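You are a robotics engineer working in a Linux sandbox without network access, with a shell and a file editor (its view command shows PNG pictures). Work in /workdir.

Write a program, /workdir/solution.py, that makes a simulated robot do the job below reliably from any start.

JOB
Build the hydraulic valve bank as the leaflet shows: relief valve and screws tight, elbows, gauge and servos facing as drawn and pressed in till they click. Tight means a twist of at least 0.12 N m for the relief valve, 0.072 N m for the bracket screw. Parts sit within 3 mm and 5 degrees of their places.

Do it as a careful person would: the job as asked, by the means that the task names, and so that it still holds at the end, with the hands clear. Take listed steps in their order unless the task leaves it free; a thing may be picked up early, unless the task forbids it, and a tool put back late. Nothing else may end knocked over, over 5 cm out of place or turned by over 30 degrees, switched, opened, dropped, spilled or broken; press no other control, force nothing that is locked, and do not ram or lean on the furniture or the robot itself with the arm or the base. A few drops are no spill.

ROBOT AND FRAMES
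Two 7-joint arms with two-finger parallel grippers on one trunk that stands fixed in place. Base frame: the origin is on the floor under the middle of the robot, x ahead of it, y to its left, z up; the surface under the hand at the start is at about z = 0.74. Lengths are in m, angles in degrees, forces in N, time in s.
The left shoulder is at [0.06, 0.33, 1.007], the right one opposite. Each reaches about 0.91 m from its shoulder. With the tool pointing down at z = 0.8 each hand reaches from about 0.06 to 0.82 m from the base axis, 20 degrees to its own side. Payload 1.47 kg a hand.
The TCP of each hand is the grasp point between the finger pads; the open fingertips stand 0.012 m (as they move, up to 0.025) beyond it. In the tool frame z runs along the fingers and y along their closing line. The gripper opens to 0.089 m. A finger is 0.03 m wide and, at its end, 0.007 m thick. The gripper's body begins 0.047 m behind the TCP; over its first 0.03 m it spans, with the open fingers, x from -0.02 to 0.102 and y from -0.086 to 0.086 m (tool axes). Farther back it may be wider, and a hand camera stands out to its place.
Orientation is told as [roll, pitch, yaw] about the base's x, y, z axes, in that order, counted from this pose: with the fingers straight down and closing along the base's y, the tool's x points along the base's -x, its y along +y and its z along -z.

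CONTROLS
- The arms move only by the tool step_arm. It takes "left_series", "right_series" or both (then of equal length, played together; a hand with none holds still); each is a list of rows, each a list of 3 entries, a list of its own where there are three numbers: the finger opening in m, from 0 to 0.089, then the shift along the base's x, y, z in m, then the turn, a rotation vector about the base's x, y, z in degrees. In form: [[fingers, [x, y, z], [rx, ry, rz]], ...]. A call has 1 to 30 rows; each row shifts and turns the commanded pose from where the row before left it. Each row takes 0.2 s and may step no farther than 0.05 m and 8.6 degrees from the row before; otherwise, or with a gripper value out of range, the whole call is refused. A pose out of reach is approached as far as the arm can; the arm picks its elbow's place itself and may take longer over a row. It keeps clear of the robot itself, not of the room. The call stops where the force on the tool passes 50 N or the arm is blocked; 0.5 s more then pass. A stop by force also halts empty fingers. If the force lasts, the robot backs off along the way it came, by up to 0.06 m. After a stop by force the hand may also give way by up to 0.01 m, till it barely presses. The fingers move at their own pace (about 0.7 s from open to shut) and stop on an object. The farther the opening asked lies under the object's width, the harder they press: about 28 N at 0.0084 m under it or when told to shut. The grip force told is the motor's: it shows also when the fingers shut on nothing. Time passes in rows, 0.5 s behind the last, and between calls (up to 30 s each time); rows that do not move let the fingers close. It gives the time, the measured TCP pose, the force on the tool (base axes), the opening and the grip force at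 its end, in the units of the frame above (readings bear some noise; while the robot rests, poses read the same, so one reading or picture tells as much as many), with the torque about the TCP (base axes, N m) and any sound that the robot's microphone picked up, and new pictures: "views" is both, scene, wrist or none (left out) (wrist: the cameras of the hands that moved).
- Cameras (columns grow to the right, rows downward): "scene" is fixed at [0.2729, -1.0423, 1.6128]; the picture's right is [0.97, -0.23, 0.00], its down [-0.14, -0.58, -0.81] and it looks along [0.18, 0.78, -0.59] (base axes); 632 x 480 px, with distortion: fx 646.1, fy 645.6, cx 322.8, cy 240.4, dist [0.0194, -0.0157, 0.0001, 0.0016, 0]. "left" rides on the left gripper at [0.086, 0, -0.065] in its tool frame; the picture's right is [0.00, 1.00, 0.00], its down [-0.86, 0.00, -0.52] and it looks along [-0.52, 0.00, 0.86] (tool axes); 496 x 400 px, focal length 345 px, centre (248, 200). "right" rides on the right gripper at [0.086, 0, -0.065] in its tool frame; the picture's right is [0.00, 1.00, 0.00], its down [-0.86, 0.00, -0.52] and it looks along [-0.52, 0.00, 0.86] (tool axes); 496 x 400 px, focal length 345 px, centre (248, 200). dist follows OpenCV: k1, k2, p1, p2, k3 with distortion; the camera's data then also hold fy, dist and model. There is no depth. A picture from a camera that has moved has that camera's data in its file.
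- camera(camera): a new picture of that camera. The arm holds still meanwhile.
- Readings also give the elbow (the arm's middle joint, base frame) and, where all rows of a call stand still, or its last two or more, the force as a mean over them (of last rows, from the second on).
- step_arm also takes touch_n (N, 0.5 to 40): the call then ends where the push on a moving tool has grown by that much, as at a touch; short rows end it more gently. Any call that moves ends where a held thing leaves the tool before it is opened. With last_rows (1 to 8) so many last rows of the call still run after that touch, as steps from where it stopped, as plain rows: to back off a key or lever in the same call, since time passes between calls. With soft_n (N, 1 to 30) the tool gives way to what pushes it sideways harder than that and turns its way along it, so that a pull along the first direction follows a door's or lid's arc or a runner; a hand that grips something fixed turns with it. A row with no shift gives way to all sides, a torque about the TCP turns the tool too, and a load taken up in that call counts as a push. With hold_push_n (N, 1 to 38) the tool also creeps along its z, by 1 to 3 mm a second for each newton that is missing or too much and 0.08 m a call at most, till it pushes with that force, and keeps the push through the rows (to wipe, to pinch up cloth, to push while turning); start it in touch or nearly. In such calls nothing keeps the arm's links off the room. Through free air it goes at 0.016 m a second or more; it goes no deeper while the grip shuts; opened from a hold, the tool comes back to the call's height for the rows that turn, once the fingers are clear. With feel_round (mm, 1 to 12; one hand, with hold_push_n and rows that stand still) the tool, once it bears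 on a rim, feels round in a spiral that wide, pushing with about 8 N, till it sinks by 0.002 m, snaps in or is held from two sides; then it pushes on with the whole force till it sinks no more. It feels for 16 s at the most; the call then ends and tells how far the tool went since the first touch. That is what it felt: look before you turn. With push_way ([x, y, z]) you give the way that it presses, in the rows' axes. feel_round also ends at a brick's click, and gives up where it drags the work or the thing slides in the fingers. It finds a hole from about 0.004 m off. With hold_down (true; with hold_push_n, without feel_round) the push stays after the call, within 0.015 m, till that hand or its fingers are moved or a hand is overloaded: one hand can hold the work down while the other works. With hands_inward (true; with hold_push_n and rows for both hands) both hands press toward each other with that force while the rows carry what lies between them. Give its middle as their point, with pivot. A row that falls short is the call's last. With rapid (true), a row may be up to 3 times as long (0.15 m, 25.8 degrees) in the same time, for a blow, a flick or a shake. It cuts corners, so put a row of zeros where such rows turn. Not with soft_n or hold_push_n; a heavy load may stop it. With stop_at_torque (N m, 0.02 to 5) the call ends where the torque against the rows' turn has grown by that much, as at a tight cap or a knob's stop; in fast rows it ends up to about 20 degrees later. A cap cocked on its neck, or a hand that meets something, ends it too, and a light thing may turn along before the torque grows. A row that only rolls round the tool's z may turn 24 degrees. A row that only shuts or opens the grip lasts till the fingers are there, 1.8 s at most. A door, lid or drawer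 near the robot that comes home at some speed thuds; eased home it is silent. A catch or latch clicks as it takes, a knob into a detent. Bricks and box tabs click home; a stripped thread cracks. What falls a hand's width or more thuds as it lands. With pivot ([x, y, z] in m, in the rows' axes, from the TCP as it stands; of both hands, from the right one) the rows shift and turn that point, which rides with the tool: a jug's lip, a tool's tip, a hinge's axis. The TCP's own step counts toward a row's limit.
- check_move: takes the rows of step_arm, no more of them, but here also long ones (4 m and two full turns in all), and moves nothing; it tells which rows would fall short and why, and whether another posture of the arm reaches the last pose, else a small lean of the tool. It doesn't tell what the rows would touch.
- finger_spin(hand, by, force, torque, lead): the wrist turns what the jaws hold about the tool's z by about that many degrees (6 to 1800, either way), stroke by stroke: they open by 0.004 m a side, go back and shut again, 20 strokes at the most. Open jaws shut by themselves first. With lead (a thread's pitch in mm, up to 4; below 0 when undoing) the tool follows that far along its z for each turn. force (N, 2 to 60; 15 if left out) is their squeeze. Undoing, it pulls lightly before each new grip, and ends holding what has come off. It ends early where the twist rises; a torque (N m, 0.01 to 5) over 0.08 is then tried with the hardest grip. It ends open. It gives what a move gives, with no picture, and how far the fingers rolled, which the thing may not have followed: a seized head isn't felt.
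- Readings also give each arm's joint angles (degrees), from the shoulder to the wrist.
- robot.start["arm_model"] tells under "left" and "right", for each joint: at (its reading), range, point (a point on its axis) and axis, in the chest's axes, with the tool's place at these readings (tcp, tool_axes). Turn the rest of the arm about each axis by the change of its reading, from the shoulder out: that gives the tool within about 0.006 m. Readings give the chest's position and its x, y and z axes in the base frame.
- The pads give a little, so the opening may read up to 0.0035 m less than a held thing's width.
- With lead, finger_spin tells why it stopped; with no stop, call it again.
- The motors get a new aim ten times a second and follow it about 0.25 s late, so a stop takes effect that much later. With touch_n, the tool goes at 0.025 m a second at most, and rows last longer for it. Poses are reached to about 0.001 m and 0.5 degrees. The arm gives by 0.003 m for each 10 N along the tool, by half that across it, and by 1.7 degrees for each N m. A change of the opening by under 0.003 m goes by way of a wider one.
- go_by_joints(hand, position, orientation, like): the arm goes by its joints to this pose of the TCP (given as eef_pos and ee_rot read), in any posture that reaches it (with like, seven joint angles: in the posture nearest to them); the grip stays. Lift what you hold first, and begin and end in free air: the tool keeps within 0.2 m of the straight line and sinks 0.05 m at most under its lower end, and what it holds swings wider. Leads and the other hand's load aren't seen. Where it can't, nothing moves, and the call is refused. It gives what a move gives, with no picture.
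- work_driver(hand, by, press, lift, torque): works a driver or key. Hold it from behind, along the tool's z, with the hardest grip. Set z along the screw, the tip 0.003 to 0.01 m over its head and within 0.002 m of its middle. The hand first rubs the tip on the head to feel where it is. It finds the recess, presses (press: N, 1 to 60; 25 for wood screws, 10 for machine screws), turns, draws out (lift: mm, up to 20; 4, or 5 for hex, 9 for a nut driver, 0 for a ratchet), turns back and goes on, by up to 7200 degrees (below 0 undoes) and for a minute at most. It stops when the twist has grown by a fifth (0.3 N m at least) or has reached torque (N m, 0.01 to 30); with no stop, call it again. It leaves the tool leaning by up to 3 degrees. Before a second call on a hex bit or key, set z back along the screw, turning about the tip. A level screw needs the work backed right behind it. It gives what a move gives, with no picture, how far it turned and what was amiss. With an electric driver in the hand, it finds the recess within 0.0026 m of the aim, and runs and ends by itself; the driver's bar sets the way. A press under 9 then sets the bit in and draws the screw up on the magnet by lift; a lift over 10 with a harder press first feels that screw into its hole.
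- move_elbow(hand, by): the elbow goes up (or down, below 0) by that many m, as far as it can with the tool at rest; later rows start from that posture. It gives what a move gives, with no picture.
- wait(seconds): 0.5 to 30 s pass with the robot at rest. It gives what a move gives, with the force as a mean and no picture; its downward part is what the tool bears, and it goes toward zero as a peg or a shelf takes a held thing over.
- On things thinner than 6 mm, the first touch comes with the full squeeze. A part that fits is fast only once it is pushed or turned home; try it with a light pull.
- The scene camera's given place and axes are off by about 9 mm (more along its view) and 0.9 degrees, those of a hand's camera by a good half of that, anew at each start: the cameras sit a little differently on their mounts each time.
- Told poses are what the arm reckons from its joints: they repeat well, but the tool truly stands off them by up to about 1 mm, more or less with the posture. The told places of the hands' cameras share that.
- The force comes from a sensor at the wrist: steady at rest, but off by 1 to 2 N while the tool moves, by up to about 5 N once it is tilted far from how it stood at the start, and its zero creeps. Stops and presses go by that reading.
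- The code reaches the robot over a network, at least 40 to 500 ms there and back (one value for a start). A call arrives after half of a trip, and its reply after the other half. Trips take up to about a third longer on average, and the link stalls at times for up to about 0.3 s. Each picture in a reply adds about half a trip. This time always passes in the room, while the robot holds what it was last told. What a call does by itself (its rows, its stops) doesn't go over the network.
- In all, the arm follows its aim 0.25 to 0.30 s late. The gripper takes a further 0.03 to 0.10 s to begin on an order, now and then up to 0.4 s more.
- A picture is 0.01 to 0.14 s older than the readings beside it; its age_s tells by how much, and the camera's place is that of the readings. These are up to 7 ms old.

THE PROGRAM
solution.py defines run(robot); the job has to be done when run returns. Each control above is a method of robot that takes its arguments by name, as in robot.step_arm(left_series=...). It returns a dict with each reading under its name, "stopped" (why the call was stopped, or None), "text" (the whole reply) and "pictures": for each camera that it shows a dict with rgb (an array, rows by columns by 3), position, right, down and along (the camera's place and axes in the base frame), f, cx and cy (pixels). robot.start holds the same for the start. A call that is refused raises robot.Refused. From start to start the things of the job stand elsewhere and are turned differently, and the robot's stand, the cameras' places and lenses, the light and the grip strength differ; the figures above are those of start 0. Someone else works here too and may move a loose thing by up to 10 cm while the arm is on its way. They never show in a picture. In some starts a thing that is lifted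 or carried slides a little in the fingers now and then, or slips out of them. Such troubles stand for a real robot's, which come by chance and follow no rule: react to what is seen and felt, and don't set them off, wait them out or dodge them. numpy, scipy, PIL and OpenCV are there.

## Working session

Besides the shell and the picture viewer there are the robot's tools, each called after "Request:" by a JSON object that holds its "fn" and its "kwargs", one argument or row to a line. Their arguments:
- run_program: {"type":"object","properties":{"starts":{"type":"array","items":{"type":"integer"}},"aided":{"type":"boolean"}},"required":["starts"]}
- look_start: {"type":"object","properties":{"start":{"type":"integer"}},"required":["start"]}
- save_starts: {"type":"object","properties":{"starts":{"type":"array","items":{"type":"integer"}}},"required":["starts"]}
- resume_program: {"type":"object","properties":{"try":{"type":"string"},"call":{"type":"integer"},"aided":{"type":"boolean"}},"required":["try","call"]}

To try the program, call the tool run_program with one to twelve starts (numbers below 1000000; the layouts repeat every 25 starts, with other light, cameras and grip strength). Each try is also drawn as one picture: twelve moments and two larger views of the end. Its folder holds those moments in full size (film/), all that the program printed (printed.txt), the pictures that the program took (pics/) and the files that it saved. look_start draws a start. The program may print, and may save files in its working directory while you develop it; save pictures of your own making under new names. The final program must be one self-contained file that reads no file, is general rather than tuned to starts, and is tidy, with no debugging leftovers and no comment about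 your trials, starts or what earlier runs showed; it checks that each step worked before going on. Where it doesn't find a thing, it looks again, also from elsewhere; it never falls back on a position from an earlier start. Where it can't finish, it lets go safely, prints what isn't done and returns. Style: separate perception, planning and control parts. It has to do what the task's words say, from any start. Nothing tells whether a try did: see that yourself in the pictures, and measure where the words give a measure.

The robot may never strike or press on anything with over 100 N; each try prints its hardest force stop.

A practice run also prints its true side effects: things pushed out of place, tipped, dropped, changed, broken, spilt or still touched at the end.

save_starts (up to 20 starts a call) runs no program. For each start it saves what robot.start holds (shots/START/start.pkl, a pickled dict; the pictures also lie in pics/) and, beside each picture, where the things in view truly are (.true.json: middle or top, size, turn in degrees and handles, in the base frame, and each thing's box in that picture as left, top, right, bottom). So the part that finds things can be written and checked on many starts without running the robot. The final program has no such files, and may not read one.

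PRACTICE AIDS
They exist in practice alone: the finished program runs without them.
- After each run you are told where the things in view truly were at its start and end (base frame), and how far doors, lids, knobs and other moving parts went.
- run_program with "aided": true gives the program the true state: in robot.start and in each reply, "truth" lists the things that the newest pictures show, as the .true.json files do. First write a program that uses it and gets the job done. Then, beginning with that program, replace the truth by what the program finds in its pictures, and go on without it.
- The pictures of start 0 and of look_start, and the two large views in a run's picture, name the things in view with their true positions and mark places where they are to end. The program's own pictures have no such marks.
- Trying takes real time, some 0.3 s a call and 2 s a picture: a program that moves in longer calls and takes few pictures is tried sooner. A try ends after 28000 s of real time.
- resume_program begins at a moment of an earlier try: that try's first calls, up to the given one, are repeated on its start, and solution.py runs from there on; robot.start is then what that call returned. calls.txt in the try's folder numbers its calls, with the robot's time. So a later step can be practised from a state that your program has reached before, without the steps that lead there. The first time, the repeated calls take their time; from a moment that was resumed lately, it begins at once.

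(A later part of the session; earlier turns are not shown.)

```bash
cd /workdir && cat src/f_control.py
```

```text
# ======================================================================================
# Control
# ======================================================================================

LOOKING_WIDTH = 60 * MM
RETREAT = 45 * MM
MOST_STEPS = 40
PROBES = [0 * X, *turn(Z, np.arange(0, 720, 120) + [0, 0, 0, 60, 60, 60]) @ X * 1.4 * MM, *turn(Z, np.arange(0, 1080, 108)) @ X * 2.6 * MM]


class NoWay(Mishap):
    """The robot does not go the way that was planned."""


class Slip(Mishap):
    """The held part has left the fingers."""


class Askew(Mishap):
    """The part in a seat has to be taken out and fitted anew."""


class Arm:
    """One arm with its gripper and its camera."""

    def __init__(self, robot, side):
        self.robot, self.side = robot, side
        self.chain, self.camera = Chain(robot.start, side), Camera()
        self.held = None  # the part between the fingers, with its pose in the tool's frame
        self.hold = None
        self.clicked = False  # the last thing heard was a part going home
        self.note(robot.start)
        self.opening = min(self.gap, 0.089)

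    @property
    def stance(self):
        return Stance(self.side, self.tool, self.joints)

    def note(self, reply, may_stop=False):
        """Takes in a reply's readings, and tells whether the call was stopped."""
        rotation = Rotation.from_euler("xyz", reply[f"{self.side}_ee_rot"], degrees=True).as_matrix()
        self.tool = pose(rotation @ TOOL_DOWN, reply[f"{self.side}_eef_pos"])
        self.joints, self.gap = np.array(reply[f"{self.side}_joint angles"]), reply[f"{self.side}_finger_gap"]
        self.push, self.stopped = reply[f"{self.side}_force"][2], reply.get("stopped") or ""
        self.listen(reply)
        if self.held and self.gap < 2 * MM:
            self.held = None
            raise Slip("the part has slipped out of the fingers")
        if self.stopped and not may_stop:
            raise Mishap(self.stopped)
        return bool(self.stopped)

    def listen(self, reply):
        for sound in re.findall(r"\b(snap|click|pop)\b", reply.get("text", "").partition("heard")[2]):
            self.clicked = sound != "pop"

    def steps(self, shift, twist, count, **options):
        """Shifts and turns the tool in equal rows, and tells whether it was stopped on the way."""
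        row = [float(self.opening), np.divide(shift, count).tolist(), np.divide(twist, count).tolist()]
        return any(self.note(self.robot.step_arm(**{f"{self.side}_series": [row] * min(30, left)}, **options), bool(options))
                   for left in range(count, 0, -30))

    def move(self, goal, stride=0.025, **options):
        """Goes straight to a pose."""
        shift, twist = goal[:3, 3] - self.tool[:3, 3], np.degrees(rotvec(goal[:3, :3] @ self.tool[:3, :3].T))
        return self.steps(shift, twist, int(max(norm(shift) / stride, norm(twist) / 6)) + 1, **options)

    def rise(self, height, stride=0.015, **options):
        return self.move(shifted(self.tool, height * Z), stride, **options)

    def swing(self, joints, splits=4):
        """Goes by the joints to a posture; in shorter legs, where the robot finds no way at once."""
        tool = self.chain.forward(joints[None])[0][0]
        angles = Rotation.from_matrix(tool[:3, :3] @ TOOL_DOWN).as_euler("xyz", degrees=True)
        try:
            self.note(self.robot.go_by_joints(hand=self.side, position=tool[:3, 3].tolist(), orientation=angles.tolist(),
                                              like=joints.tolist()))
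        except self.robot.Refused:
            if not splits:
                raise NoWay("there is no free way for the arm") from None
            self.swing((self.joints + joints) / 2, splits - 1)
            self.swing(joints, splits - 1)

    def set_fingers(self, opening):
        if abs(opening - self.opening) > MM:
            self.opening = opening
            self.steps((0, 0, 0), (0, 0, 0), 1)

    def picture(self):
        reply = self.robot.camera(camera=self.side)
        self.listen(reply)
        return View(self.camera, reply["pictures"][self.side], self.tool, self.gap)

    def look(self):
        """A view without the held part, whose pose in the fingers is checked first."""
        view = self.picture().develop()
        if not self.held:
            return view
        before, self.held.pose = self.held.pose, find_held(self.held, view)
        if norm(rotvec(self.held.pose[:3, :3] @ before[:3, :3].T)) > np.radians(6):
            raise Mishap("the part has tipped in the fingers")
        return view.behind(self.held.kind.shape, self.tool @ self.held.pose)

    def calibrate(self):
        views = []
        for opening in (0.02, 0.05, 0.089):
            self.set_fingers(opening)
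            views.append(self.picture())
        self.camera.calibrate(views)

    def come_down(self, goal):
        """Lowers the open hand to a pose from over it."""
        if self.move(shifted(goal, 16 * MM * Z), 5 * MM, touch_n=6) or (
                self.move(goal, 2 * MM, touch_n=4) and self.tool[2, 3] > goal[2, 3] + 2 * MM):
            raise Mishap("the fingers met something on their way down")
        if not self.stopped and norm(goal[:3, 3] - self.tool[:3, 3]) > 0.6 * MM:
            self.move(goal, touch_n=4)

    def grip(self, width, rough=False):
        self.set_fingers(0)
        if self.gap < 2 * MM or not (rough or -4 * MM < self.gap - width < 2 * MM):
            self.set_fingers(width + PLAY)
            raise Mishap("the fingers did not shut squarely on the part")

    def take(self, part, hold):
        """Comes down on a part and shuts the fingers on it. Returns it with its pose in the tool's frame."""
        goal = part.pose @ hold.tool
        self.come_down(goal)
        short = apply(inverse(self.tool), goal[:3, 3]) * [1, 0, 1]
        self.grip(hold.width, hold.rough)
        return Thing(part.kind, shifted(inverse(hold.tool), short))

    def wrest(self, angle):
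        """Turns the gripped part about the vertical, bearing down so that what it stands in stays put."""
        if angle:
            self.touch_down(6)
            self.steps((0, 0, 0), angle * Z, 8, pivot=(self.tool[:3, :3] @ self.held.middle).tolist())

    def let_go(self, width):
        self.held = None
        self.set_fingers(width + PLAY)
        self.rise(RETREAT)

    def roll(self, angle, step=20, **options):
        """Turns the hand about its own axis, counter-clockwise as seen from above."""
        return self.steps((0, 0, 0), -angle * self.tool[:3, 2], int(abs(angle) / step) + 1, **options)

    def touch_down(self, force):
        self.rise(-18 * MM, MM, touch_n=force)

    def pull(self, height):
        """Lifts the gripped part a little, and tells whether its seat holds it fast."""
        before = self.push
        self.rise(height)
        return self.push < min(before, 0) - 1.8

    def unseat(self):
        """Draws the gripped part a little way out of its seat."""
        for _ in range(6):
            if not (self.pull(3.5 * MM) or self.clicked):
                return
            self.touch_down(6)
        raise Mishap("the part does not come loose")

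    def press_in(self):
        """Presses a part home. If no click is heard, a light pull tells whether it is fast."""
        self.touch_down(14)
        if not self.clicked:
            self.clicked = self.pull(1.5 * MM)
            self.touch_down(20)


class Screwing:
    """The strokes by which a hand, open round a part's head, runs it down its thread and tightens it."""

    FREE_TURN = 1000  # degrees that the relief valve goes before it nears its seat

    def __init__(self, arm, width, angle):
        self.arm, self.width, self.angle, self.short = arm, width, angle, max(angle / 2, -44)
        self.start, self.first_roll = arm.tool, arm.joints[6]

    def go_back(self):
        self.arm.set_fingers(self.width + PLAY)
        self.arm.rise(self.start[2, 3] - self.arm.tool[2, 3])
        self.arm.roll(np.copysign(self.arm.joints[6] - self.first_roll, -self.angle))
        self.arm.move(self.start)

    def spin(self, angle):
        """Long, quick strokes, till the part has gone so far or holds back."""
        arm = self.arm
        for done in np.arange(0, angle, -self.angle):
            arm.set_fingers(0)
            free = arm.gap > self.width / 2 and not arm.roll(max(self.angle, done - angle), stop_at_torque=0.08) and arm.gap > self.width / 2
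            self.go_back()
            if not free:
                break

    def run_down(self):
        self.spin(self.FREE_TURN)

    def meets(self, twist):
        """Turns the gripped part slowly, and tells whether it met a twist."""
        arm = self.arm
        return arm.roll(self.short, 3, stop_at_torque=twist) and "torque grew" in arm.stopped and arm.gap > self.width / 2

    def resists(self, twist):
        """One tightening stroke. Bearing down keeps the block from turning."""
        self.arm.grip(self.width)
        self.arm.rise(-2.5 * MM)
        met = self.meets(twist)
        self.go_back()
        return met

    def tighten(self, most, least):
        """Tells whether the part has come tight. Weak fingers never feel the full twist, so less is asked with each stroke."""
        self.run_down()
        return any(self.resists(most / 2) and any(map(self.resists, np.linspace(most, least, 7))) for _ in range(8))


class LowScrewing(Screwing):
    """Strokes for a bracket screw. The fingertips only hold its head firmly where they touch the plate."""

    HEAD, LEAD, THREAD = 4 * MM, 0.8 * MM, 5 * MM

    def __init__(self, arm, width, angle):
        arm.touch_down(3)
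        self.plate = arm.tool[2, 3] - finger_reach(arm.gap)
        arm.rise(1.5 * MM)
        super().__init__(arm, width, angle)

    def head_height(self):
        """How far the head stands over the plate, as the shut fingertips feel it."""
        arm = self.arm
        arm.rise(15 * MM)
        arm.set_fingers(0)
        arm.touch_down(3)
        height = arm.tool[2, 3] - finger_reach(0) - self.plate - self.HEAD
        arm.rise(2 * MM)
        if height > self.THREAD + 2 * MM:
            raise Askew("the screw has not found its hole")
        self.go_back()
        return height

    def run_down(self):
        for _ in range(6):
            height = self.head_height()
            if height < MM:
                for _ in np.arange(-110, height / self.LEAD * 360, -2 * self.short):
                    self.resists(0.04)
                return
            self.spin(height / self.LEAD * 360 + 270)
        raise Mishap("the screw does not go down")

    def resists(self, twist):
        """One tightening stroke. The pads slip on so small a head before it comes to harm, and draw it tighter as they do."""
        self.arm.touch_down(3)
        self.arm.grip(self.width)
        met = self.meets(twist)
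        self.arm.roll(self.short, 3)
        self.go_back()
        return met


class Job:
    """Fills the seats one by one. One arm works at a time; the other waits at its side of the bench."""

    def __init__(self, robot):
        self.robot = robot
        self.arms = {side: Arm(robot, side) for side in ("left", "right")}
        self.arm = self.arms["right"]
        self.bench = Workbench()
        self.surveys = self.setbacks = 0
        self.placed = None     # the part that stands in the seat in hand
        self.fast = False      # it has clicked or come tight
        self.lost_at = None    # where a part was when it went missing

    def planner(self, moved=None):
        return Planner(self.bench, {side: arm.chain for side, arm in self.arms.items()}, moved, self.setbacks)

    # Getting about

    def travel(self, goal, width):
        """Takes an arm to a stance over whatever is in the way. It arrives with its fingers open for a width."""
        if goal.side != self.arm.side:
            self.park()
            self.arm = self.arms[goal.side]
        arm, planner = self.arm, self.planner()
        load = apply(arm.held.pose, arm.held.kind.shape.corners) if arm.held else np.zeros((1, 3))
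        for lowest in (0, 0.16, 0.27):
            with contextlib.suppress(NoWay):
                via, postures = planner.route(arm.stance, goal, width, load, lowest)
                if norm(via[:3, 3] - arm.tool[:3, 3]) > 2 * MM:
                    arm.move(via)
                arm.set_fingers(0 if arm.held else width + PLAY)
                for joints in postures:
                    arm.swing(joints)
                if norm(goal.tool[:3, 3] - arm.tool[:3, 3]) > 8 * MM:
                    arm.move(goal.tool)
                return
        raise Mishap("there is no free way for the arm")

    def park(self):
        self.travel(self.planner().stance(self.arm.side, survey_poses(self.arm.chain)[-1]), LOOKING_WIDTH)

    # Looking

    def survey(self):
        """Looks the whole bench over with both cameras."""
        views, planner = [], self.planner()
        for side in sorted(self.arms, key=lambda name: name != self.arm.side):
            own = []
            for tool in survey_poses(self.arms[side].chain, self.surveys):
                with contextlib.suppress(Mishap):
                    self.travel(planner.stance(side, tool), 0.089 - PLAY)
                    if not (own or self.surveys):
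                        self.arm.calibrate()
                    own.append(self.arm.picture())
            if not self.surveys:
                self.arm.camera.learn_bench(own)
            views += [view.develop() for view in own]
        self.surveys += 1
        self.bench.survey(views)

    def inspect(self, point, distance=0.15, earlier=()):
        """Two views of a place from different sides, counting an earlier one."""
        views = list(earlier)
        while len(views) < 2:
            arms = [self.arm] + [arm for arm in self.arms.values() if arm is not self.arm and not (views or self.arm.held)]
            self.travel(self.planner().viewpoint(point, distance, {arm.side: arm.joints for arm in arms}, views), LOOKING_WIDTH)
            views.append(self.arm.look())
        return views

    def examine(self, part):
        """Finds out from close by how a part lies."""
        views = self.inspect(part.middle, 0.13 + part.kind.shape.radius)
        for found in self.search_anew(part, views):
            found.sure, found.failures = norm(found.middle - part.middle) < 0.04, part.failures
        if self.lost_at is not None:
            raise Mishap(f"the {part.kind.name} is not where it was")

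    def search_anew(self, part, views):
        self.bench.loose.remove(part)
        found = self.bench.search(part.kind, views, [part.pose])
        self.lost_at = None if found else part.middle
        return found

    def look_for(self, kind):
        """Looks for a missing part round where it was last seen, or else all over the bench."""
        if self.lost_at is None:
            self.survey()
        else:
            point, self.lost_at = np.r_[self.lost_at[:2], TABLE], None
            self.bench.search(kind, self.inspect(point, 0.3))

    def follow_block(self, views):
        if not self.bench.follow_block(views):
            raise Mishap("the block is not where it was")

    def look_for_block(self):
        """Finds the block after it has moved. The part that stands in its seat has gone along."""
        before = self.bench.block.pose
        self.bench.block.failures += 1
        self.arm.rise(max(0, TABLE + 0.16 - self.arm.tool[2, 3]))
        if not self.bench.find_block(self.inspect(self.bench.block.middle, 0.24 + 0.04 * (self.bench.block.failures % 4))):
            raise Mishap("the block is not to be seen")
        if self.placed:
            self.placed.pose = self.bench.block.pose @ inverse(before) @ self.placed.pose

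    # Handling

    def fetch(self, part, seat):
        """Picks a part up. One that is hard to get at is first drawn or lifted into the open."""
        planner = self.planner(part)
        part.failures, part.sure = part.failures + 1, False
        grasp, otherwise = planner.grasp(part, seat, self.arm.side), part.failures % 3 == 0
        dragging = bool(grasp) == otherwise and planner.dragging(part)
        if dragging:
            self.drag(part, *dragging)
            return
        grasp = grasp or planner.grasp(part, seat, self.arm.side, rough=True)
        if not grasp:
            if part.failures > 2:
                self.bench.loose.remove(part)
            raise Mishap(f"there is no way to take hold of the {part.kind.name}")
        self.pick(part, *grasp)

    def drag(self, part, stance, shift):
        self.travel(self.planner(part).hover(stance, 0, ((0, 35), (0, 20))), 0)
        self.arm.set_fingers(0)
        if self.arm.move(shifted(stance.tool, -4 * MM * Z), 2 * MM, touch_n=3):
            self.arm.steps(shift, (0, 0, 0), 12, hold_push_n=3, push_way=[0, 0, -1])
            part.pose = shifted(part.pose, shift)
        self.arm.rise(RETREAT)

    def pick(self, part, stance, hold):
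        planner = self.planner(part)
        self.travel(planner.hover(stance, hold.width, ((45, 30), (25, 35), (0, 45), (0, 30))), hold.width)
        arm, views = self.arm, [self.arm.look()]
        found = follow(part, self.bench.before_block(views), FLAT, apart=True)
        if found.merit < LEAST_MERIT:
            raise Mishap(f"the {part.kind.name} is not where it was")
        part.pose = found.pose
        try:
            arm.held, arm.hold = arm.take(part, hold), hold
            self.bench.loose.remove(part)
            arm.wrest(planner.squaring(part))
        finally:
            arm.rise(RETREAT, 0.01)
        arm.look()

    def deliver(self, seat):
        """Takes the held part to its seat or, if it can't get there in this hold, to a better place on the bench."""
        arm = self.arm
        hold = replace(arm.hold, tool=inverse(arm.held.pose))
        seating = arm.held.failures < 2 and self.planner().seating(arm.side, seat, hold)
        if seating:
            self.insert(seat, *seating)
        else:
            self.lay_down(seat)

    def lay_down(self, seat):
        arm, planner = self.arm, self.planner()
        part = Thing(arm.held.kind, arm.tool @ arm.held.pose)
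        part.pose = planner.laying(arm.side, part, seat, replace(arm.hold, tool=inverse(arm.held.pose)))
        goal = part.pose @ inverse(arm.held.pose)
        self.travel(planner.hover(planner.stance(arm.side, goal), arm.hold.width, ((0, 35), (0, 20))), arm.hold.width)
        if not arm.move(shifted(goal, 6 * MM * Z), 5 * MM, touch_n=4):
            arm.move(shifted(goal, -3 * MM * Z), 1.5 * MM, touch_n=2.5)
        self.bench.loose.append(part)
        arm.let_go(arm.hold.width)

    def insert(self, seat, angle, rise):
        """Lowers the held part into its seat by sight and by feel, and lets it go at the height `rise` or where it stops."""
        arm, fitting, planner = self.arm, FITTINGS[seat.kind], self.planner()

        def aim(height):
            return shifted(self.bench.seat_pose(seat) @ pose(turn(Z, angle)), height * Z) @ inverse(arm.held.pose)

        def height():
            return (arm.tool - aim(0))[2, 3]

        def enters(shift):
            arm.move(shifted(aim(max(height(), fitting.depth * MM) + 2 * MM * shift.any()), shift), touch_n=4)
            for _ in range(2):
                arm.rise(rise - MM - height(), 1.5 * MM, touch_n=3)
                stops.append(height())
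                if stops[-1] < max(halfway, max(stops) - 0.6 * fitting.depth * MM):
                    return True
            return False

        stops, halfway = [], (fitting.depth * MM + (rise if fitting.twists else fitting.let_go[1] * MM)) / 2
        offsets = [(0, fitting.depth + above - rise / MM) for above in (35, 25, 15)]
        self.travel(planner.hover(planner.stance(arm.side, aim(rise)), arm.hold.width, offsets), arm.hold.width)
        arm.clicked = False
        try:
            for above in (10, 4, 2):
                self.follow_block([arm.look()])
                arm.move(aim((fitting.depth + above) * MM), 4 * MM, touch_n=4)
            if not any(enters(shift) for shift in PROBES if height() < (fitting.depth + 4) * MM):
                arm.held.failures += 1
                raise Mishap(f"the {seat.name} did not go in")
        except Mishap:
            arm.rise(25 * MM)
            raise
        self.placed = Thing(seat.kind, arm.tool @ arm.held.pose)
        self.bench.loose.append(self.placed)
        arm.let_go(arm.hold.width)
        self.fast = fitting.clicks and arm.clicked

    def find_placed(self, seat, views):
        """Finds the part in its seat anew. Returns how far it has to be turned, or None if it isn't seen there."""
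        self.follow_block([view.behind(seat.kind.shape, self.placed.pose) for view in views])
        found = faced(find_seated(seat.kind, self.bench.seat_pose(seat), self.bench.before_block(views)), views)
        if not found or found.merit < 0.9 * LEAST_MERIT:
            return None
        self.placed.pose = pose(pointed(found.pose[:3, :3]), found.pose[:3, 3])
        return wrap(heading(self.bench.block.pose[:3, 0]) - heading(found.pose[:3, 0]))

    def height(self, seat):
        return (self.placed.pose - self.bench.seat_pose(seat))[2, 3]

    def check(self, seat):
        """Looks at the part in its seat, and works on it if it isn't finished."""
        fitting, views = FITTINGS[seat.kind], [self.arm.look()]
        steep = angle_between(views[0].eye - self.placed.middle, Z) < 55 and views[0].sees(self.placed.middle)
        angle = self.find_placed(seat, views) if steep else None
        if angle is None:
            views = self.inspect(self.placed.middle, earlier=views if steep else ())
            angle = self.find_placed(seat, views)
        if angle is None:
            self.search_anew(self.placed, views)
            self.placed = None
            raise Mishap(f"the {seat.name} is not in its seat")
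        height = self.height(seat) / MM
        home = (self.fast and height < 3.5) or (height < 2 and not fitting.last_grip)
        if home and not (fitting.clicks and abs(angle) > (3.5 if fitting.swivels else 90)):
            self.bench.loose.remove(self.placed)
            self.bench.fit(seat)
            self.placed = None
        elif fitting.last_grip and height < fitting.depth and (fitting.swivels or abs(angle) < 90):
            self.fast = home
            self.fasten(seat, -200 if fitting.twists else angle * fitting.swivels)
        else:
            raise Askew(f"the {seat.name} sits askew")

    def fasten(self, seat, angle):
        """Takes the part in its seat from straight above, to turn it by an angle and press it in, or to screw it tight."""
        fitting, planner = FITTINGS[seat.kind], self.planner(self.placed)

        def target():
            return Thing(seat.kind, shifted(self.placed.pose, -self.height(seat) * Z * fitting.swivels))

        grip = planner.last_grip(target(), angle, self.arm.side)
        if not grip:
            raise Askew(f"the {seat.name} can't be reached from above")
        stance, hold, room = grip
        self.travel(planner.hover(stance, hold.width, ((0, 45), (0, 35), (0, 25))), hold.width)
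        arm, needed = self.arm, self.find_placed(seat, [self.arm.look()])
        if needed is None or (abs(wrap(needed - angle)) > 30 and not seat.kind.round):
            raise Mishap(f"the {seat.name} can't be made out")
        if seat.kind.round:
            hold.tool = pose(self.placed.pose[:3, :3].T @ stance.tool[:3, :3], hold.tool[:3, 3])
        arm.clicked, self.fast, tight = self.fast, False, False
        try:
            arm.come_down(target().pose @ hold.tool)
            if fitting.twists:
                tight = (LowScrewing if seat.kind is SCREW else Screwing)(arm, hold.width, room).tighten(*fitting.twists)
            elif fitting.swivels or not arm.clicked:
                arm.grip(hold.width)
                if fitting.swivels and abs(needed) > 1.5:
                    if seat.kind is not GAUGE:  # only the gauge turns while it is home
                        arm.unseat()
                    arm.roll(room + wrap(needed - angle), 6)
                if room == angle:
                    arm.press_in()
        finally:
            arm.let_go(hold.width)
            self.fast = tight if fitting.twists else arm.clicked

    # The job

    def step(self, seat):
        """Does the next thing that a seat needs, by what is known now."""
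        parts = parts_for(seat, self.bench)
        if not self.bench.block.sure:
            self.look_for_block()
        elif self.arm.held:
            self.deliver(seat)
        elif self.placed:
            self.check(seat)
        elif self.lost_at is not None or not parts:
            self.look_for(seat.kind)
        elif not parts[0].sure:
            self.examine(parts[0])
        else:
            self.fetch(parts[0], seat)

    def fill(self, seat):
        """Works on a seat till it is finished, and tells whether it is."""
        self.setbacks = 0
        for _ in range(MOST_STEPS):
            try:
                self.step(seat)
            except Mishap as mishap:
                print(f"{seat.name}: {mishap}")
                self.setbacks += 1
                if isinstance(mishap, Slip):
                    self.lost_at = self.arm.tool[:3, 3]
                elif isinstance(mishap, Askew):
                    self.placed.sure, self.placed = seat.kind is not SCREW, None
            if seat in self.bench.fitted:
                return True
        return False

    def build(self):
        for self.arm in self.arms.values():
            self.park()
        while not self.bench.block and self.surveys < 3:
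            self.survey()
        while self.bench.block and len(self.bench.fitted) < len(SEATS) and self.fill(next_seat(self.bench)):
            pass

    def leave(self):
        """Puts down what is held, takes the hand away and tells what is left undone."""
        for self.setbacks in range(4):
            with contextlib.suppress(Mishap):
                if self.arm.held:
                    self.lay_down(next_seat(self.bench))
                self.park()
                break
        undone = [seat.name for seat in SEATS if seat not in self.bench.fitted]
        print("Not done: " + ", ".join(undone) if undone else "The valve bank is built.")


def run(robot):
    job = Job(robot)
    try:
        job.build()
    finally:
        job.leave()
```

```bash
cd /workdir && sed -n 286,340p src/e_planning.py && cat src/a_geometry.py
```

```text
        self.bench, self.chains, self.setbacks = bench, chains, setbacks
        self.whims = dict(zip(chains, np.random.default_rng(setbacks).normal(size=(len(chains), 3, 3))))
        self.obstacles = Obstacles(bench.heights(moved))

    def reach(self, side, tools):
        """The strain of reaching each pose with the forearm clear, and the posture for it."""
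        chain = self.chains[side]
        alike = np.round(np.c_[tools[:, :3, [0, 2]].reshape(-1, 6) * 20, tools[:, :3, 3] * 60])
        _, first, group = np.unique(alike, axis=0, return_index=True, return_inverse=True)
        joints, strain = chain.postures(tools[first])
        forearm = chain.forearm(joints.reshape(-1, 7))
        cramped = 30 * np.clip(0.26 - norm(forearm[:, -1, :2]), 0, None)
        strain += np.where(self.obstacles.clear_of(forearm), cramped, np.inf).reshape(strain.shape)
        chance = min(self.setbacks, 6) / 2 * (1 + np.sin((tools[:, :3, :3] * self.whims[side]).sum((1, 2))))
        return strain.min(1)[group] + chance, joints[np.arange(len(first)), strain.argmin(1)][group]

    def stance(self, side, tool):
        strain, joints = self.reach(side, tool[None])
        if np.isinf(strain[0]):
            raise Mishap("a pose is out of reach")
        return Stance(side, tool, joints[0])

    def costs(self, places, holds, sides, rises=(0,), wanted=True):
        """For each hand, what it costs to hold a part in each of some places in each way; and how high it can be let go."""
        tools = places[:, None] @ np.array([hold.tool for hold in holds])
        widths = np.array([hold.width for hold in holds])
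        slant = angle_between(tools[..., :3, 2], -Z)
        open_ = (slant < STEEPEST) & (abs(tools[..., 2, 1]) < 0.72) & wanted
        costs, heights = np.full(slant.shape, np.inf), np.zeros(slant.shape)
        for width, rise in itertools.product(np.unique(widths), rises):
            chosen = open_ & (widths == width) & np.isinf(costs)
            heights[chosen] = rise
            costs[chosen] = self.obstacles.tightness(shifted(tools[chosen], rise * Z), width) + (rise - rises[0]) / (3 * MM)
        costs += 2 * (slant / 60) ** 2 + 6 * tools[..., 2, 1] ** 2
        by_side, fits = {side: costs.copy() for side in sides}, np.isfinite(costs)
        for side in sides if fits.any() else ():
            by_side[side][fits] += self.reach(side, tools[fits])[0]
        return by_side, heights

    def seat_costs(self, seat, holds, sides):
        """As `costs`, for each of the turns that a part may have in its seat."""
        fitting = FITTINGS[seat.kind]
        (low, high), askew = fitting.let_go, fitting.clicks * fitting.turns[:, None]
        places = self.bench.seat_pose(seat) @ pose(turn(Z, fitting.turns))
        costs, rises = self.costs(places, holds, sides, np.linspace(low, high, 1 + int((high - low) / 1.3)) * MM)
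        costs = {side: costs[side] + np.where(askew, 5 + abs(askew) / 90, 0) for side in sides}
        return costs, np.where(askew, high * MM, rises)  # a part that faces the wrong way must not click yet

    def open_room(self):
        """How far the bench is bare round each cell of the plan."""
        bare = self.obstacles.for_fingers[::2, ::2, 0] < MM / STEP
        return cv2.distanceTransform(np.uint8(bare) & filled(self.bench.outline), cv2.DIST_L2, 5) * PLAN_CELL

    def free_places(self, poses, kind, near):
        """Spot by spot, the handiest first, those of a part's resting poses for which there is room."""
"""Builds the hydraulic valve bank as its leaflet shows.

The file has five parts: geometry, models of the things, perception, planning and control.
Poses are 4 x 4 matrices in the base frame, in metres; shapes are written in millimetres.
"""
import contextlib
import copy
import functools
import itertools
import re
from dataclasses import dataclass, replace

import cv2
import numpy as np
from scipy.optimize import least_squares
from scipy.spatial.transform import Rotation

# ======================================================================================
# Geometry
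# ======================================================================================

MM = 0.001
TABLE = 0.74
X, Y, Z = np.eye(3)
TOOL_DOWN = np.diag([-1.0, 1.0, -1.0])


def turn(axis, degrees):
    """Rotation matrices about an axis; `degrees` may be an array."""
    k = np.cross(np.eye(3), axis)
    a = np.radians(degrees)[..., None, None]
    return np.eye(3) + np.sin(a) * k + (1 - np.cos(a)) * (k @ k)


def pose(rotation=np.eye(3), position=(0, 0, 0)):
    """Poses from rotations and positions, broadcast against each other."""
    rotation, position = np.asarray(rotation), np.asarray(position)
    out = np.zeros(np.broadcast_shapes(rotation.shape[:-2], position.shape[:-1]) + (4, 4))
    out[..., :3, :3], out[..., :3, 3], out[..., 3, 3] = rotation, position, 1
    return out


def shifted(poses, by):
    return pose(position=by) @ poses


def inverse(poses):
    back = np.swapaxes(poses[..., :3, :3], -1, -2)
    return pose(back, -(back @ poses[..., :3, 3:])[..., 0])


def apply(poses, points):
    """Points (n x 3, or one) carried by one pose or by several."""
    moved = np.asarray(points) @ np.swapaxes(poses[..., :3, :3], -1, -2)
    return moved + (poses[..., None, :3, 3] if np.ndim(points) > 1 else poses[..., :3, 3])


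def norm(vectors):
    return np.linalg.norm(vectors, axis=-1)


def unit(vectors):
    return vectors / np.maximum(norm(vectors), 1e-12)[..., None]


def rotvec(rotation):
    return Rotation.from_matrix(rotation).as_rotvec()


def angle_between(a, b):
    return np.degrees(np.arccos(np.clip((unit(a) * unit(b)).sum(-1), -1, 1)))


def heading(vector):
    return np.degrees(np.arctan2(vector[..., 1], vector[..., 0]))


def wrap(degrees):
    return (degrees + 180) % 360 - 180


def pointed(rotation, way=Z):
    """The nearest rotation whose z axis points the given way."""
    return Rotation.align_vectors([way], [rotation[:, 2]])[0].as_matrix() @ rotation
```

```bash
cd /workdir && cat src/d_search.py
```

```text
PLAN_CELL = 2 * MM
PLAN = np.moveaxis(np.mgrid[-0.1:1.1:PLAN_CELL, -0.9:0.8:PLAN_CELL], 0, -1)
FLAT = (3, 3, 0.4, 0.5, 0.5, 10)
LEANING = (4, 4, 4, 20, 20, 20)
BY_EDGES = (0, 0, 0)
LEAST_MERIT = 0.42
RACK_HEIGHT = 23 * MM
TALLEST = 0.23
STEP = 0.1 * MM


@dataclass(eq=False)
class Thing:
    kind: Kind
    pose: np.ndarray
    merit: float = 0.0    # how well the pictures bear the pose out, 1 at best,
    support: float = 0.0  # and that weighed by how much of them it explains
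    sure: bool = False    # it has been seen from close by
    failures: int = 0

    @property
    def middle(self):
        return apply(self.pose, self.kind.shape.middle)


def shift_between(thing, other):
    """How far a thing's corners are, at most, from where they are in another fit of it."""
    return norm(apply(thing.pose, thing.kind.shape.corners) - apply(other.pose, thing.kind.shape.corners)).max()


def plan_cells(points, cell=PLAN_CELL):
    """Where points are on the plan of the bench, as pixels of a map."""
    return ((points[..., :2] - PLAN[0, 0] + (PLAN_CELL - cell) / 2) / cell)[..., ::-1]


def on_plan(view, image, height):
    """An image (0 to 1) laid onto the plan at a height over the bench, and where the view reaches."""
    steps = np.array([Y * PLAN_CELL, X * PLAN_CELL, np.r_[PLAN[0, 0], TABLE + height] - view.eye])
    lens = np.array([[view.focal, 0, view.centre[0]], [0, view.focal, view.centre[1]], [0, 0, 1]])
    across, down = ((np.arange(view.size[i]) - view.centre[i]) / view.focal * view.axes[2, i] for i in (0, 1))
    depth = (TABLE + height - view.eye[2]) / np.minimum(across + down[:, None] + view.axes[2, 2], -1e-3)
    reached = (depth > 0) & (depth < view.free)
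    layers = np.dstack([image * reached, reached]).astype(np.float32)
    return cv2.warpPerspective(layers, lens @ (steps @ view.axes).T, PLAN.shape[1::-1], flags=cv2.WARP_INVERSE_MAP | cv2.INTER_LINEAR)


def votes(views, image_of, height):
    """For each cell of the plan, the mean of what the views show there at a height, and how many reach it."""
    total = sum(on_plan(view, image_of(view), height) for view in views)
    return total[..., 0] / np.maximum(total[..., 1], 1), total[..., 1]


def blurred(plan, radius):
    return cv2.GaussianBlur(plan, (0, 0), radius / PLAN_CELL)


def bench_outline(views):
    """The corners of the bench top, as cells of the plan."""
    yellow = votes(views, lambda view: view.shows(BENCH) & view.yellow[view.rows], 0)[0]
    top = cv2.morphologyEx(np.uint8(blurred(yellow, 4 * MM) > 0.55), cv2.MORPH_OPEN, np.ones((9, 9)))
    _, patches, sizes, _ = cv2.connectedComponentsWithStats(top)
    return cv2.convexHull(cv2.findNonZero(np.uint8(patches == 1 + sizes[1:, cv2.CC_STAT_AREA].argmax())))[:, 0]


def filled(outline):
    return cv2.fillConvexPoly(np.zeros(PLAN.shape[:2], np.uint8), cv2.convexHull(np.int32(outline)), 1)


def furniture_heights(views, outline, unknown):
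    """How high racks, the leaflet and other things stand over each cell. Small ones count as `unknown` high."""
    def footprint(colours, height):
        taken = votes(views, lambda view: view.shows(colours), height)[0]
        clear = votes(views, lambda view: view.shows(BENCH), height)[0]
        return cv2.morphologyEx(np.uint8(taken > 2.5 * clear + 0.05) & on_bench, cv2.MORPH_OPEN, np.ones((3, 3)))

    origin = plan_cells(np.zeros(3))
    on_bench = cv2.erode(filled(np.vstack([outline, origin + 4 * (outline - origin)])), np.ones((7, 7)))
    heights = np.float32(RACK_HEIGHT * (footprint([WOOD], 12 * MM) | footprint([WOOD], 20 * MM)))
    foreign = cv2.morphologyEx(footprint(range(BRASS, GREY), 6 * MM), cv2.MORPH_OPEN, np.ones((5, 5)))
    for contour in cv2.findContours(foreign, cv2.RETR_EXTERNAL, cv2.CHAIN_APPROX_SIMPLE)[0]:
        corners = PLAN[tuple(cv2.approxPolyDP(cv2.convexHull(contour), 2, True)[:, 0, ::-1].T)]
        sides = np.roll(corners, -1, 0) - corners
        inward = unit(sides[:, ::-1] * [1, -1])
        front = np.argmax(norm(sides) * (inward * unit(corners)).sum(1))
        if norm(sides[front]) > 0.15:
            behind = filled(plan_cells(np.vstack([corners, corners + 0.3 * inward[front]])))
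            heights = np.maximum(heights, behind * np.clip((PLAN - corners[front]) @ inward[front] * 2.2 + 0.015, 0, 0.33))
        else:
            heights = np.maximum(heights, filled(contour[:, 0]) * unknown)
    return np.float32(heights)


def without_fringes(heights, things):
    """The furniture without the specks that are only the blurred edges of small parts."""
    _, patches, sizes, _ = cv2.connectedComponentsWithStats(np.uint8(heights > 0))
    near = np.any([norm(PLAN - thing.middle[:2]) < thing.kind.shape.radius + 4 * MM for thing in things], 0)
    return heights * ~(near & (sizes[patches, cv2.CC_STAT_AREA] < 33))


def resting(kind, ups, step, floor=0):
    """Poses of a thing that lies with these directions up, its mark over the origin."""
    turns = np.vstack([turn(Z, np.arange(0, 1 if kind.round and not any(up[:2]) else 360, step))
                       @ Rotation.align_vectors([Z], [unit(np.array(up, float))])[0].as_matrix() for up in ups])
    places = -turns @ np.multiply(kind.mark[:3], MM)
    places[:, 2] = TABLE + floor * MM - (turns[:, 2] @ kind.shape.corners.T).min(1)
    return pose(turns, places)


def leans(kind):
    """The directions in a part that may point up while it leans on something."""
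    if kind is PLATE:
        return [turn(axis, tilt) @ Z for axis, tilts in ((X, (-25, -12, 12, 25)), (Y, (-18, -9, 9, 18))) for tilt in tilts]
    return [turn(Z, yaw) @ turn(Y, pitch) @ Z for pitch in range(0, 181, 30)
            for yaw in np.linspace(0, 360, 1 if kind.round or pitch % 180 == 0 else 8 if pitch % 120 == 30 else 12, endpoint=False)]


def best_views(views, point, most=4):
    """The nearest views of a point; all by one camera, where that has two."""
    seeing = sorted((view for view in views if view.sees(point + 12 * MM * np.array([X, -X, Y, -Y])).sum() > 2),
                    key=lambda view: norm(view.eye - point))
    for view in seeing:
        same = [other for other in seeing if other.camera is view.camera]
        if len(same) > 1:
            return same[:most]
    return seeing[:most]


def isolation(kind, where, views):
    """How plainly a thing at this pose has bench round it, from 0 to 1."""
    around = np.concatenate([view.surroundings(kind.shape, where) for view in views] + [[BENCH]])
    own = np.isin(around, (DARK, PALE) if kind.colour == GREY else kind.colour)
    return np.clip(0.5 + np.isin(around, (BENCH, WOOD, MIRROR)).mean(), 0, 1) * max(0, 1 - 2.5 * own.mean())


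def weigh(kind, where, views, apart=True):
    """A thing at this pose, with its merit in the views. One that lies `apart` has bench round it."""
    shape = kind.shape
    score, area = np.sum([view.match(shape, where, grain=32) for view in views], 0)[:, 0]
    offsets, sharpness = np.hstack([view.edge_offsets(shape, where, 0)[2:] for view in views])
    if not (area and len(offsets)):
        return Thing(kind, where)
    merit = 0.5 + 0.5 * score / (SUREST * (area + 0.03 * len(views) * (shape.radius / MM) ** 2))
    merit *= min(1, 0.25 + 0.5 * np.mean(sharpness * np.exp(-(offsets / 1.5) ** 2)))
    merit *= isolation(kind, where, views) if apart else 1
    return Thing(kind, where, merit, merit * max(score, 0) ** 0.5)


def fit_at(kind, spot, views, floors, hints):
    """The pose that explains the views best, of a thing whose mark is near a spot. `hints` are poses that it may have."""
    def best(poses, at, rises, keep, play):
        across = np.linspace(-1, 1, 7) * np.clip(0.9 * kind.mark[3], 6, 18)
        shifts = np.array(list(itertools.product(across, across, rises))) * MM
        found = search(kind.shape, shifted(poses, at * [1, 1, 0]), views, shifts, keep)
        return max((weigh(kind, refine(kind.shape, where, views, play), views) for where in found), key=support_of)

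    step = np.clip(0.35 / kind.shape.radius, 5, 20)
    thing = max((best(np.vstack([resting(kind, [up], step, floor) for floor in floors]), spot, (0,), 1 + 2 // len(kind.rests), FLAT)
                 for up in kind.rests), key=support_of)
    if len(views) < 2 or kind not in PARTS or thing.merit < 0.15 or (kind is SCREW and thing.merit > 0.55):
        return thing
    starts = [thing.pose] + [where for where in hints if norm(where[:3, 3] - spot) < kind.shape.radius]
    leaning = max((weigh(kind, refine(kind.shape, where, views, LEANING), views) for where in starts), key=support_of)
    if leaning.merit < 0.68:
        poses = resting(kind, leans(kind), np.clip(0.5 / kind.shape.radius, 10, 30), min(floors))
        leaning = max(leaning, best(poses, apply(thing.pose, np.multiply(kind.mark[:3], MM)), (0, 5, 10), 8, LEANING), key=support_of)
    if leaning.support < 1.06 * thing.support:
        return thing
    return weigh(kind, refine(kind.shape, settled(leaning), views, (3, 3, 0.3, 0.5, 0.5, 5), reaches=(4, 0, 0)), views)


def settled(thing):
    """The pose of a thing without the small leans and gaps that come from the fit alone."""
    ups = unit(np.array(thing.kind.rests, float)) @ (thing.pose[:3, :3] @ turn(Z, heading(thing.pose[2, :3]) * thing.kind.round)).T
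    up = ups[ups[:, 2].argmax()]
    rotation = Rotation.align_vectors([Z], [up])[0].as_matrix() if angle_between(up, Z) < min(14, 0.4 / thing.kind.shape.radius) else np.eye(3)
    where = pose(rotation, thing.middle - rotation @ thing.middle) @ thing.pose
    gap = apply(where, thing.kind.shape.corners)[:, 2].min() - TABLE
    return shifted(where, -gap * Z * (gap < 2.5 * MM))


def support_of(thing):
    return thing.support


def find(kind, count, views, area, floors=(), hints=()):
    """Up to so many things of a kind, the surest first. `area` weighs the plan's cells; what is found is painted out."""
    radius, floors, found, fits = kind.mark[3] * MM, floors or kind.floors, [], []
    height = apply(resting(kind, kind.rests[:1], 360, floors[0])[0], np.multiply(kind.mark[:3], MM))[2] - TABLE
    share = votes(views, lambda view: view.chance(kind.colour), height)[0]
    strength = (blurred(share, 0.6 * radius) - 1.5 * blurred(share, radius + 12 * MM) * (kind is not PLATE)) * area
    peaks = (strength == cv2.dilate(strength, np.ones((7, 7)))) & (strength > 0.03)
    for spot in PLAN[peaks][np.argsort(-strength[peaks])][:count + 4]:
        spot = np.r_[spot, TABLE + height]
        near = [view for view in views if view.sees(spot)] if kind is STAND else best_views(views, spot)
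        if near and all(norm(spot - other.middle) > 8 * MM for other in fits):
            fits.append(fit_at(kind, spot, near, floors, hints))
            fits[-1].merit *= lookup(area, plan_cells(spot))
    for thing in sorted(fits, key=lambda fit: -fit.merit):
        if thing.merit > LEAST_MERIT and len(found) < count and all(norm(thing.middle - other.middle) > 9 * MM for other in found):
            found.append(faced(thing, best_views(views, thing.middle)) or thing)
            for view in views:
                view.paint_out(kind.shape, thing.pose)
    return found


def follow(thing, views, play, reach=(6, 6), axes=np.eye(3), apart=False):
    """A thing found again near where it was, within `reach` mm along the first two of `axes`."""
    shifts = np.array(list(itertools.product(*np.outer(reach, np.linspace(-MM, MM, 9)), [0]))) @ axes.T
    starts = [thing.pose] + search(thing.kind.shape, [thing.pose], views, shifts, 1)
    poses = [refine(thing.kind.shape, thing.pose, views, play, axes, BY_EDGES)]
    poses += [refine(thing.kind.shape, where, views, play, axes) for where in starts]
    fits = [weigh(thing.kind, where, views, apart=False) for where in poses]
    found = max(fits, key=lambda fit: fit.merit * (1 + (apart and isolation(fit.kind, fit.pose, views))) - 0.02 * (fit is fits[-1]))
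    if thing.kind.round:
        found.pose[:3, :3] = pointed(thing.pose[:3, :3], found.pose[:3, 2])
    return found


def faced(thing, views):
    """A thing turned about its axis as its small marks show: the gauge's needle, or the servo's shaft and dot."""
    if thing.kind is SERVO and thing.pose[2, 2] > 0.9:
        return read_dot(thing, views)
    if thing.kind is SERVO:
        return replace(thing, pose=max(thing.pose @ pose(turn(Z, [0, 180])), key=lambda where: sum(
            view.match(SERVO_MARKS, where, grain=50)[0][0] for view in views)))
    return read_dial(thing, views) if thing.kind is GAUGE else thing


def read_dot(servo, views):
    """An upright servo facing as the dot on its top shows, or None where no view has that face."""
    ring = turn(Z, np.arange(0, 360, 30)) @ X
    poses = servo.pose @ pose(turn(Z, [0, 180]))
    spots = apply(poses, (SERVO_DOT + np.vstack([1.5 * ring, 6 * ring])) * MM)
    greys = [sample(view.rgb.mean(2), view.project(spots)[0]) for view in views if view.sees(spots).all()]
    if not greys:
        return None
    inside, around = np.median(np.reshape(greys, (-1, 2, 2, len(ring))), -1).T
    return replace(servo, pose=poses[abs(inside - around).sum(1).argmax()])


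def read_dial(gauge, views):
    """The gauge with its pose turned about its axis as the needle shows, or None where no view has the dial."""
    def darkness(points):
        return -sample(grey, view.project(apply(gauge.pose, (points + 19.1 * Z) * MM))[0])

    angles = np.arange(0, 360, 1.0)
    ring = turn(Z, angles) @ X
    seeing = [view for view in views if angle_between(view.eye - gauge.middle, gauge.pose[:3, 2]) < 62
              and view.sees(apply(gauge.pose, (10 * ring + 19.1 * Z) * MM)).all()]
    if not seeing:
        return None
    view = min(seeing, key=lambda other: norm(other.eye - gauge.middle))
    grey, patch = view.rgb.mean(2), np.mgrid[-4:4:0.05, -4:4:0.05, 0:1].reshape(3, 160, 160).T
    hub = patch.reshape(-1, 3)[cv2.GaussianBlur(darkness(patch), (0, 0), 12).argmax()]
    dark = darkness(hub + ring[:, None] * np.linspace(4, 10, 13)[:, None])
    dark = np.sort(dark - np.median(dark), 1)[:, :11].mean(1)
    weight = np.clip(dark - 0.4 * dark.max(), 0, None) * (abs(wrap(angles - angles[dark.argmax()])) < 15)
    return Thing(GAUGE, gauge.pose @ pose(turn(Z, heading(weight @ ring) - NEEDLE)), gauge.merit, gauge.support)


def find_tipped(part, view):
    """The best fit of a held part that has tipped between the pads."""
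    pads = pose(position=(np.clip(part.middle[0], -12 * MM, 12 * MM), 0, finger_reach(view.gap) - 5 * MM))
    poses = view.tool @ pads @ pose(turn(Y, np.arange(-100, 101, 10))) @ inverse(pads) @ part.pose
    axes, across = view.tool[:3, :3], np.linspace(-8, 8, 9) * MM
    starts = search(part.kind.shape, poses, [view], np.array(list(itertools.product(across, [0], across))) @ axes.T, 3)
    fits = [refine(part.kind.shape, where, [view], (2, 0.3, 2, 0.7, 8, 0.7), axes) for where in starts]
    return max((weigh(part.kind, where, [view], apart=False) for where in fits), key=lambda fit: fit.merit)


def find_held(part, view):
    """The pose of a part between the fingers, in the tool's frame: as it was, unless it has plainly slid down or tipped."""
    closing = view.tool[:3, 1]
    side = unit(np.cross(closing, Z))
    axes = np.transpose([side, np.cross(closing, side), closing])
    before = Thing(part.kind, view.tool @ part.pose)
    found = follow(before, [view], (0.2, 0.7, 0.25, 0.7, 0.7, 1), (1, 8), axes)
    if found.merit < 0.52:
        found, needed = find_tipped(part, view), 0.8
    else:
        kept = follow(before, [view], (0.3, 0.1, 0.3, 0.7, 0.7, 1), (1, 0.5), axes).merit
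        needed = kept + min(0.1, 0.45 * (1 - kept))
    return inverse(view.tool) @ found.pose if found.merit > needed and shift_between(found, before) > 2.5 * MM else part.pose


def find_seated(kind, seat_pose, views):
    """A part standing in its seat, at whatever height and turn."""
    def best(heights, rise):
        starts = search(kind.shape, seat_pose @ pose(turn(Z, turns)), views, np.outer(heights, Z * MM), len(turns))
        opposed = [where for where in starts if where[:3, 0] @ starts[0][:3, 0] < -0.8]  # a ring on the block can pass for a spout
        fits = [refine(kind.shape, start, views, (0.5, 0.5, rise, 0.3, 0.3, 6), reaches=reaches)
                for start in starts[:1] + opposed[:1] for reaches in (BY_EDGES, (4, 4, 0, 0))]
        return max((weigh(kind, where, views, apart=False) for where in fits), key=lambda fit: fit.merit)

    turns = np.zeros(1) if kind.round else np.arange(0, 360, 180 if kind in (SERVO, PLATE) else 10)
    home, raised = best([0], 0.5), best(np.arange(1.5, 9, 1.5), 2)
    return raised if raised.merit > home.merit + 0.04 else home


class Workbench:
    """What is known of the bench: its furniture, the loose parts, and the block with what is fitted to it."""

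    def __init__(self):
        self.outline = self.stand = self.block = None
        self.furniture = np.full(PLAN.shape[:2], TALLEST, np.float32)
        self.loose = []
        self.fitted = []

    def missing(self, kind):
        wanted = sum(seat.kind is kind and seat not in self.fitted for seat in SEATS)
        return wanted - sum(thing.kind is kind for thing in self.loose)

    def seat_pose(self, seat):
        return pose(pointed(self.block.pose[:3, :3]), apply(self.block.pose, np.multiply(seat.place, MM)))

    def fit(self, seat):
        """Notes that a seat is finished. Its part belongs to the block from now on."""
        self.fitted.append(seat)
        part = [solid.moved(pose(position=np.multiply(seat.place, MM))) for solid in seat.kind.shape.solids]
        self.block.kind = replace(BLOCK, shape=Shape(self.block.kind.shape.solids + part))

    def area(self):
        """How likely each cell is to hold a part."""
        area = np.float32(cv2.dilate(filled(self.outline), np.ones((7, 7))))
        if self.block:
            area *= np.clip(1.9 - 2 * norm(PLAN - self.block.middle[:2]), 0.5, 1)
        return area

    def cleared(self, views, spared=None, greys=DARK):
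        """Copies of the views in which the known things hide what is behind them and count for nothing."""
        views = [view.behind(self.stand.kind.shape, self.stand.pose) if self.stand else view for view in views]
        views = [view.copy() for view in views]
        for thing, view in itertools.product([self.block] + self.loose, views):
            if thing and thing is not spared:
                view.paint_out(thing.kind.shape, thing.pose, greys)
        return views

    def before_block(self, views):
        """The views without what is behind the block or sunk into it."""
        return [view.behind(self.block.kind.shape, shifted(self.block.pose, -MM * Z)) for view in views]

    def survey(self, views):
        """Takes in the whole bench anew."""
        kind = self.block.kind if self.block else BLOCK
        self.outline, self.loose, self.block, self.stand = bench_outline(views), [], None, None
        self.block, = find(kind, 1, self.cleared(views), self.area()) or [None]
        self.stand, = find(STAND, 1, self.cleared(views), self.area()) or [None]
        views = self.cleared(views)
        for kind in PARTS:
            self.loose += find(kind, self.missing(kind), views, self.area()) if self.missing(kind) else []
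        for thing in filter(None, self.loose + [self.block]):
            standing = thing.pose[2, 2] > 0.995 and apply(thing.pose, thing.kind.shape.corners)[:, 2].min() < TABLE + 1.5 * MM
            thing.sure = thing is self.block or (thing.kind in (SPOOL, COUPLING, RELIEF) and standing)
        self.furniture = without_fringes(furniture_heights(views, self.outline, 0.06 if self.stand else TALLEST), self.loose)
        for plate, rest in itertools.product((thing for thing in self.loose if thing.kind is PLATE), PLATE_REST):
            under = (filled(plan_cells(apply(plate.pose, rest.corners))) > 0) & (self.furniture < RACK_HEIGHT + MM)
            self.furniture[under] = np.minimum(self.furniture[under], rest.corners[:, 2].max())

    def search(self, kind, views, hints=()):
        """Looks for the missing parts of a kind on the bench and the racks, or else on top of the block and of its plate."""
        found = find(kind, self.missing(kind), self.cleared(views), self.area(), kind.floors + (BLOCK_TOP,), hints)
        tops = [(BLOCK_TOP, apply(self.block.pose, 1.15 * self.block.kind.shape.corners))] * (kind is not SCREW)  # grey on grey is not seen
        tops += [(BLOCK_TOP + PLATE_TOP, apply(self.seat_pose(seat), 0.9 * PLATE.shape.corners)) for seat in self.fitted if seat.kind is PLATE]
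        bare = self.cleared(views, greys={SERVO: PALE, SCREW: MIRROR}.get(kind, DARK))
        for top, corners in tops:
            found = found or find(kind, 1, bare, np.float32(filled(plan_cells(corners))), (top, top - 10), hints)
        self.loose += found
        return found

    def follow_block(self, views):
        """Finds the block again near where it was, and tells whether it is there."""
        level = pose(turn(Z, heading(self.block.pose[:3, 0])), np.r_[self.block.pose[:2, 3], TABLE + BLOCK_TOP * MM])
        found = follow(Thing(self.block.kind, level), views, (3, 3, 1.5, 0.7, 0.7, 3), (8, 8))
        self.block.sure = found.merit > (LEAST_MERIT if shift_between(found, self.block) < 3.5 * MM else 0.55)
        if self.block.sure:
            self.block.pose = found.pose
        return self.block.sure

    def find_block(self, views):
        """Looks for the block after it has moved, and tells whether it is found."""
        for found in find(self.block.kind, 1, self.cleared(views, self.block), self.area()):
            self.block.pose, self.block.sure = found.pose, True
        return self.block.sure

    def heights(self, spared=None):
        """How many steps high all is that stands on the bench, on a plan with cells of 1 mm."""
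        heights = cv2.resize(np.uint16(self.furniture / STEP), None, fx=2, fy=2, interpolation=cv2.INTER_NEAREST)
        things = [thing for thing in [self.block, self.stand] + self.loose if thing and thing is not spared]
        solids = [apply(thing.pose, solid.corners) for thing in things for solid in thing.kind.shape.solids]
        tops = np.zeros_like(heights)
        for corners in sorted(solids, key=lambda points: points[:, 2].max()):
            top = (corners[:, 2].max() - TABLE) / STEP
            cv2.fillConvexPoly(tops, cv2.convexHull(np.int32(plan_cells(corners, MM) * 16)), top, shift=4)
        return np.maximum(heights, tops)
```

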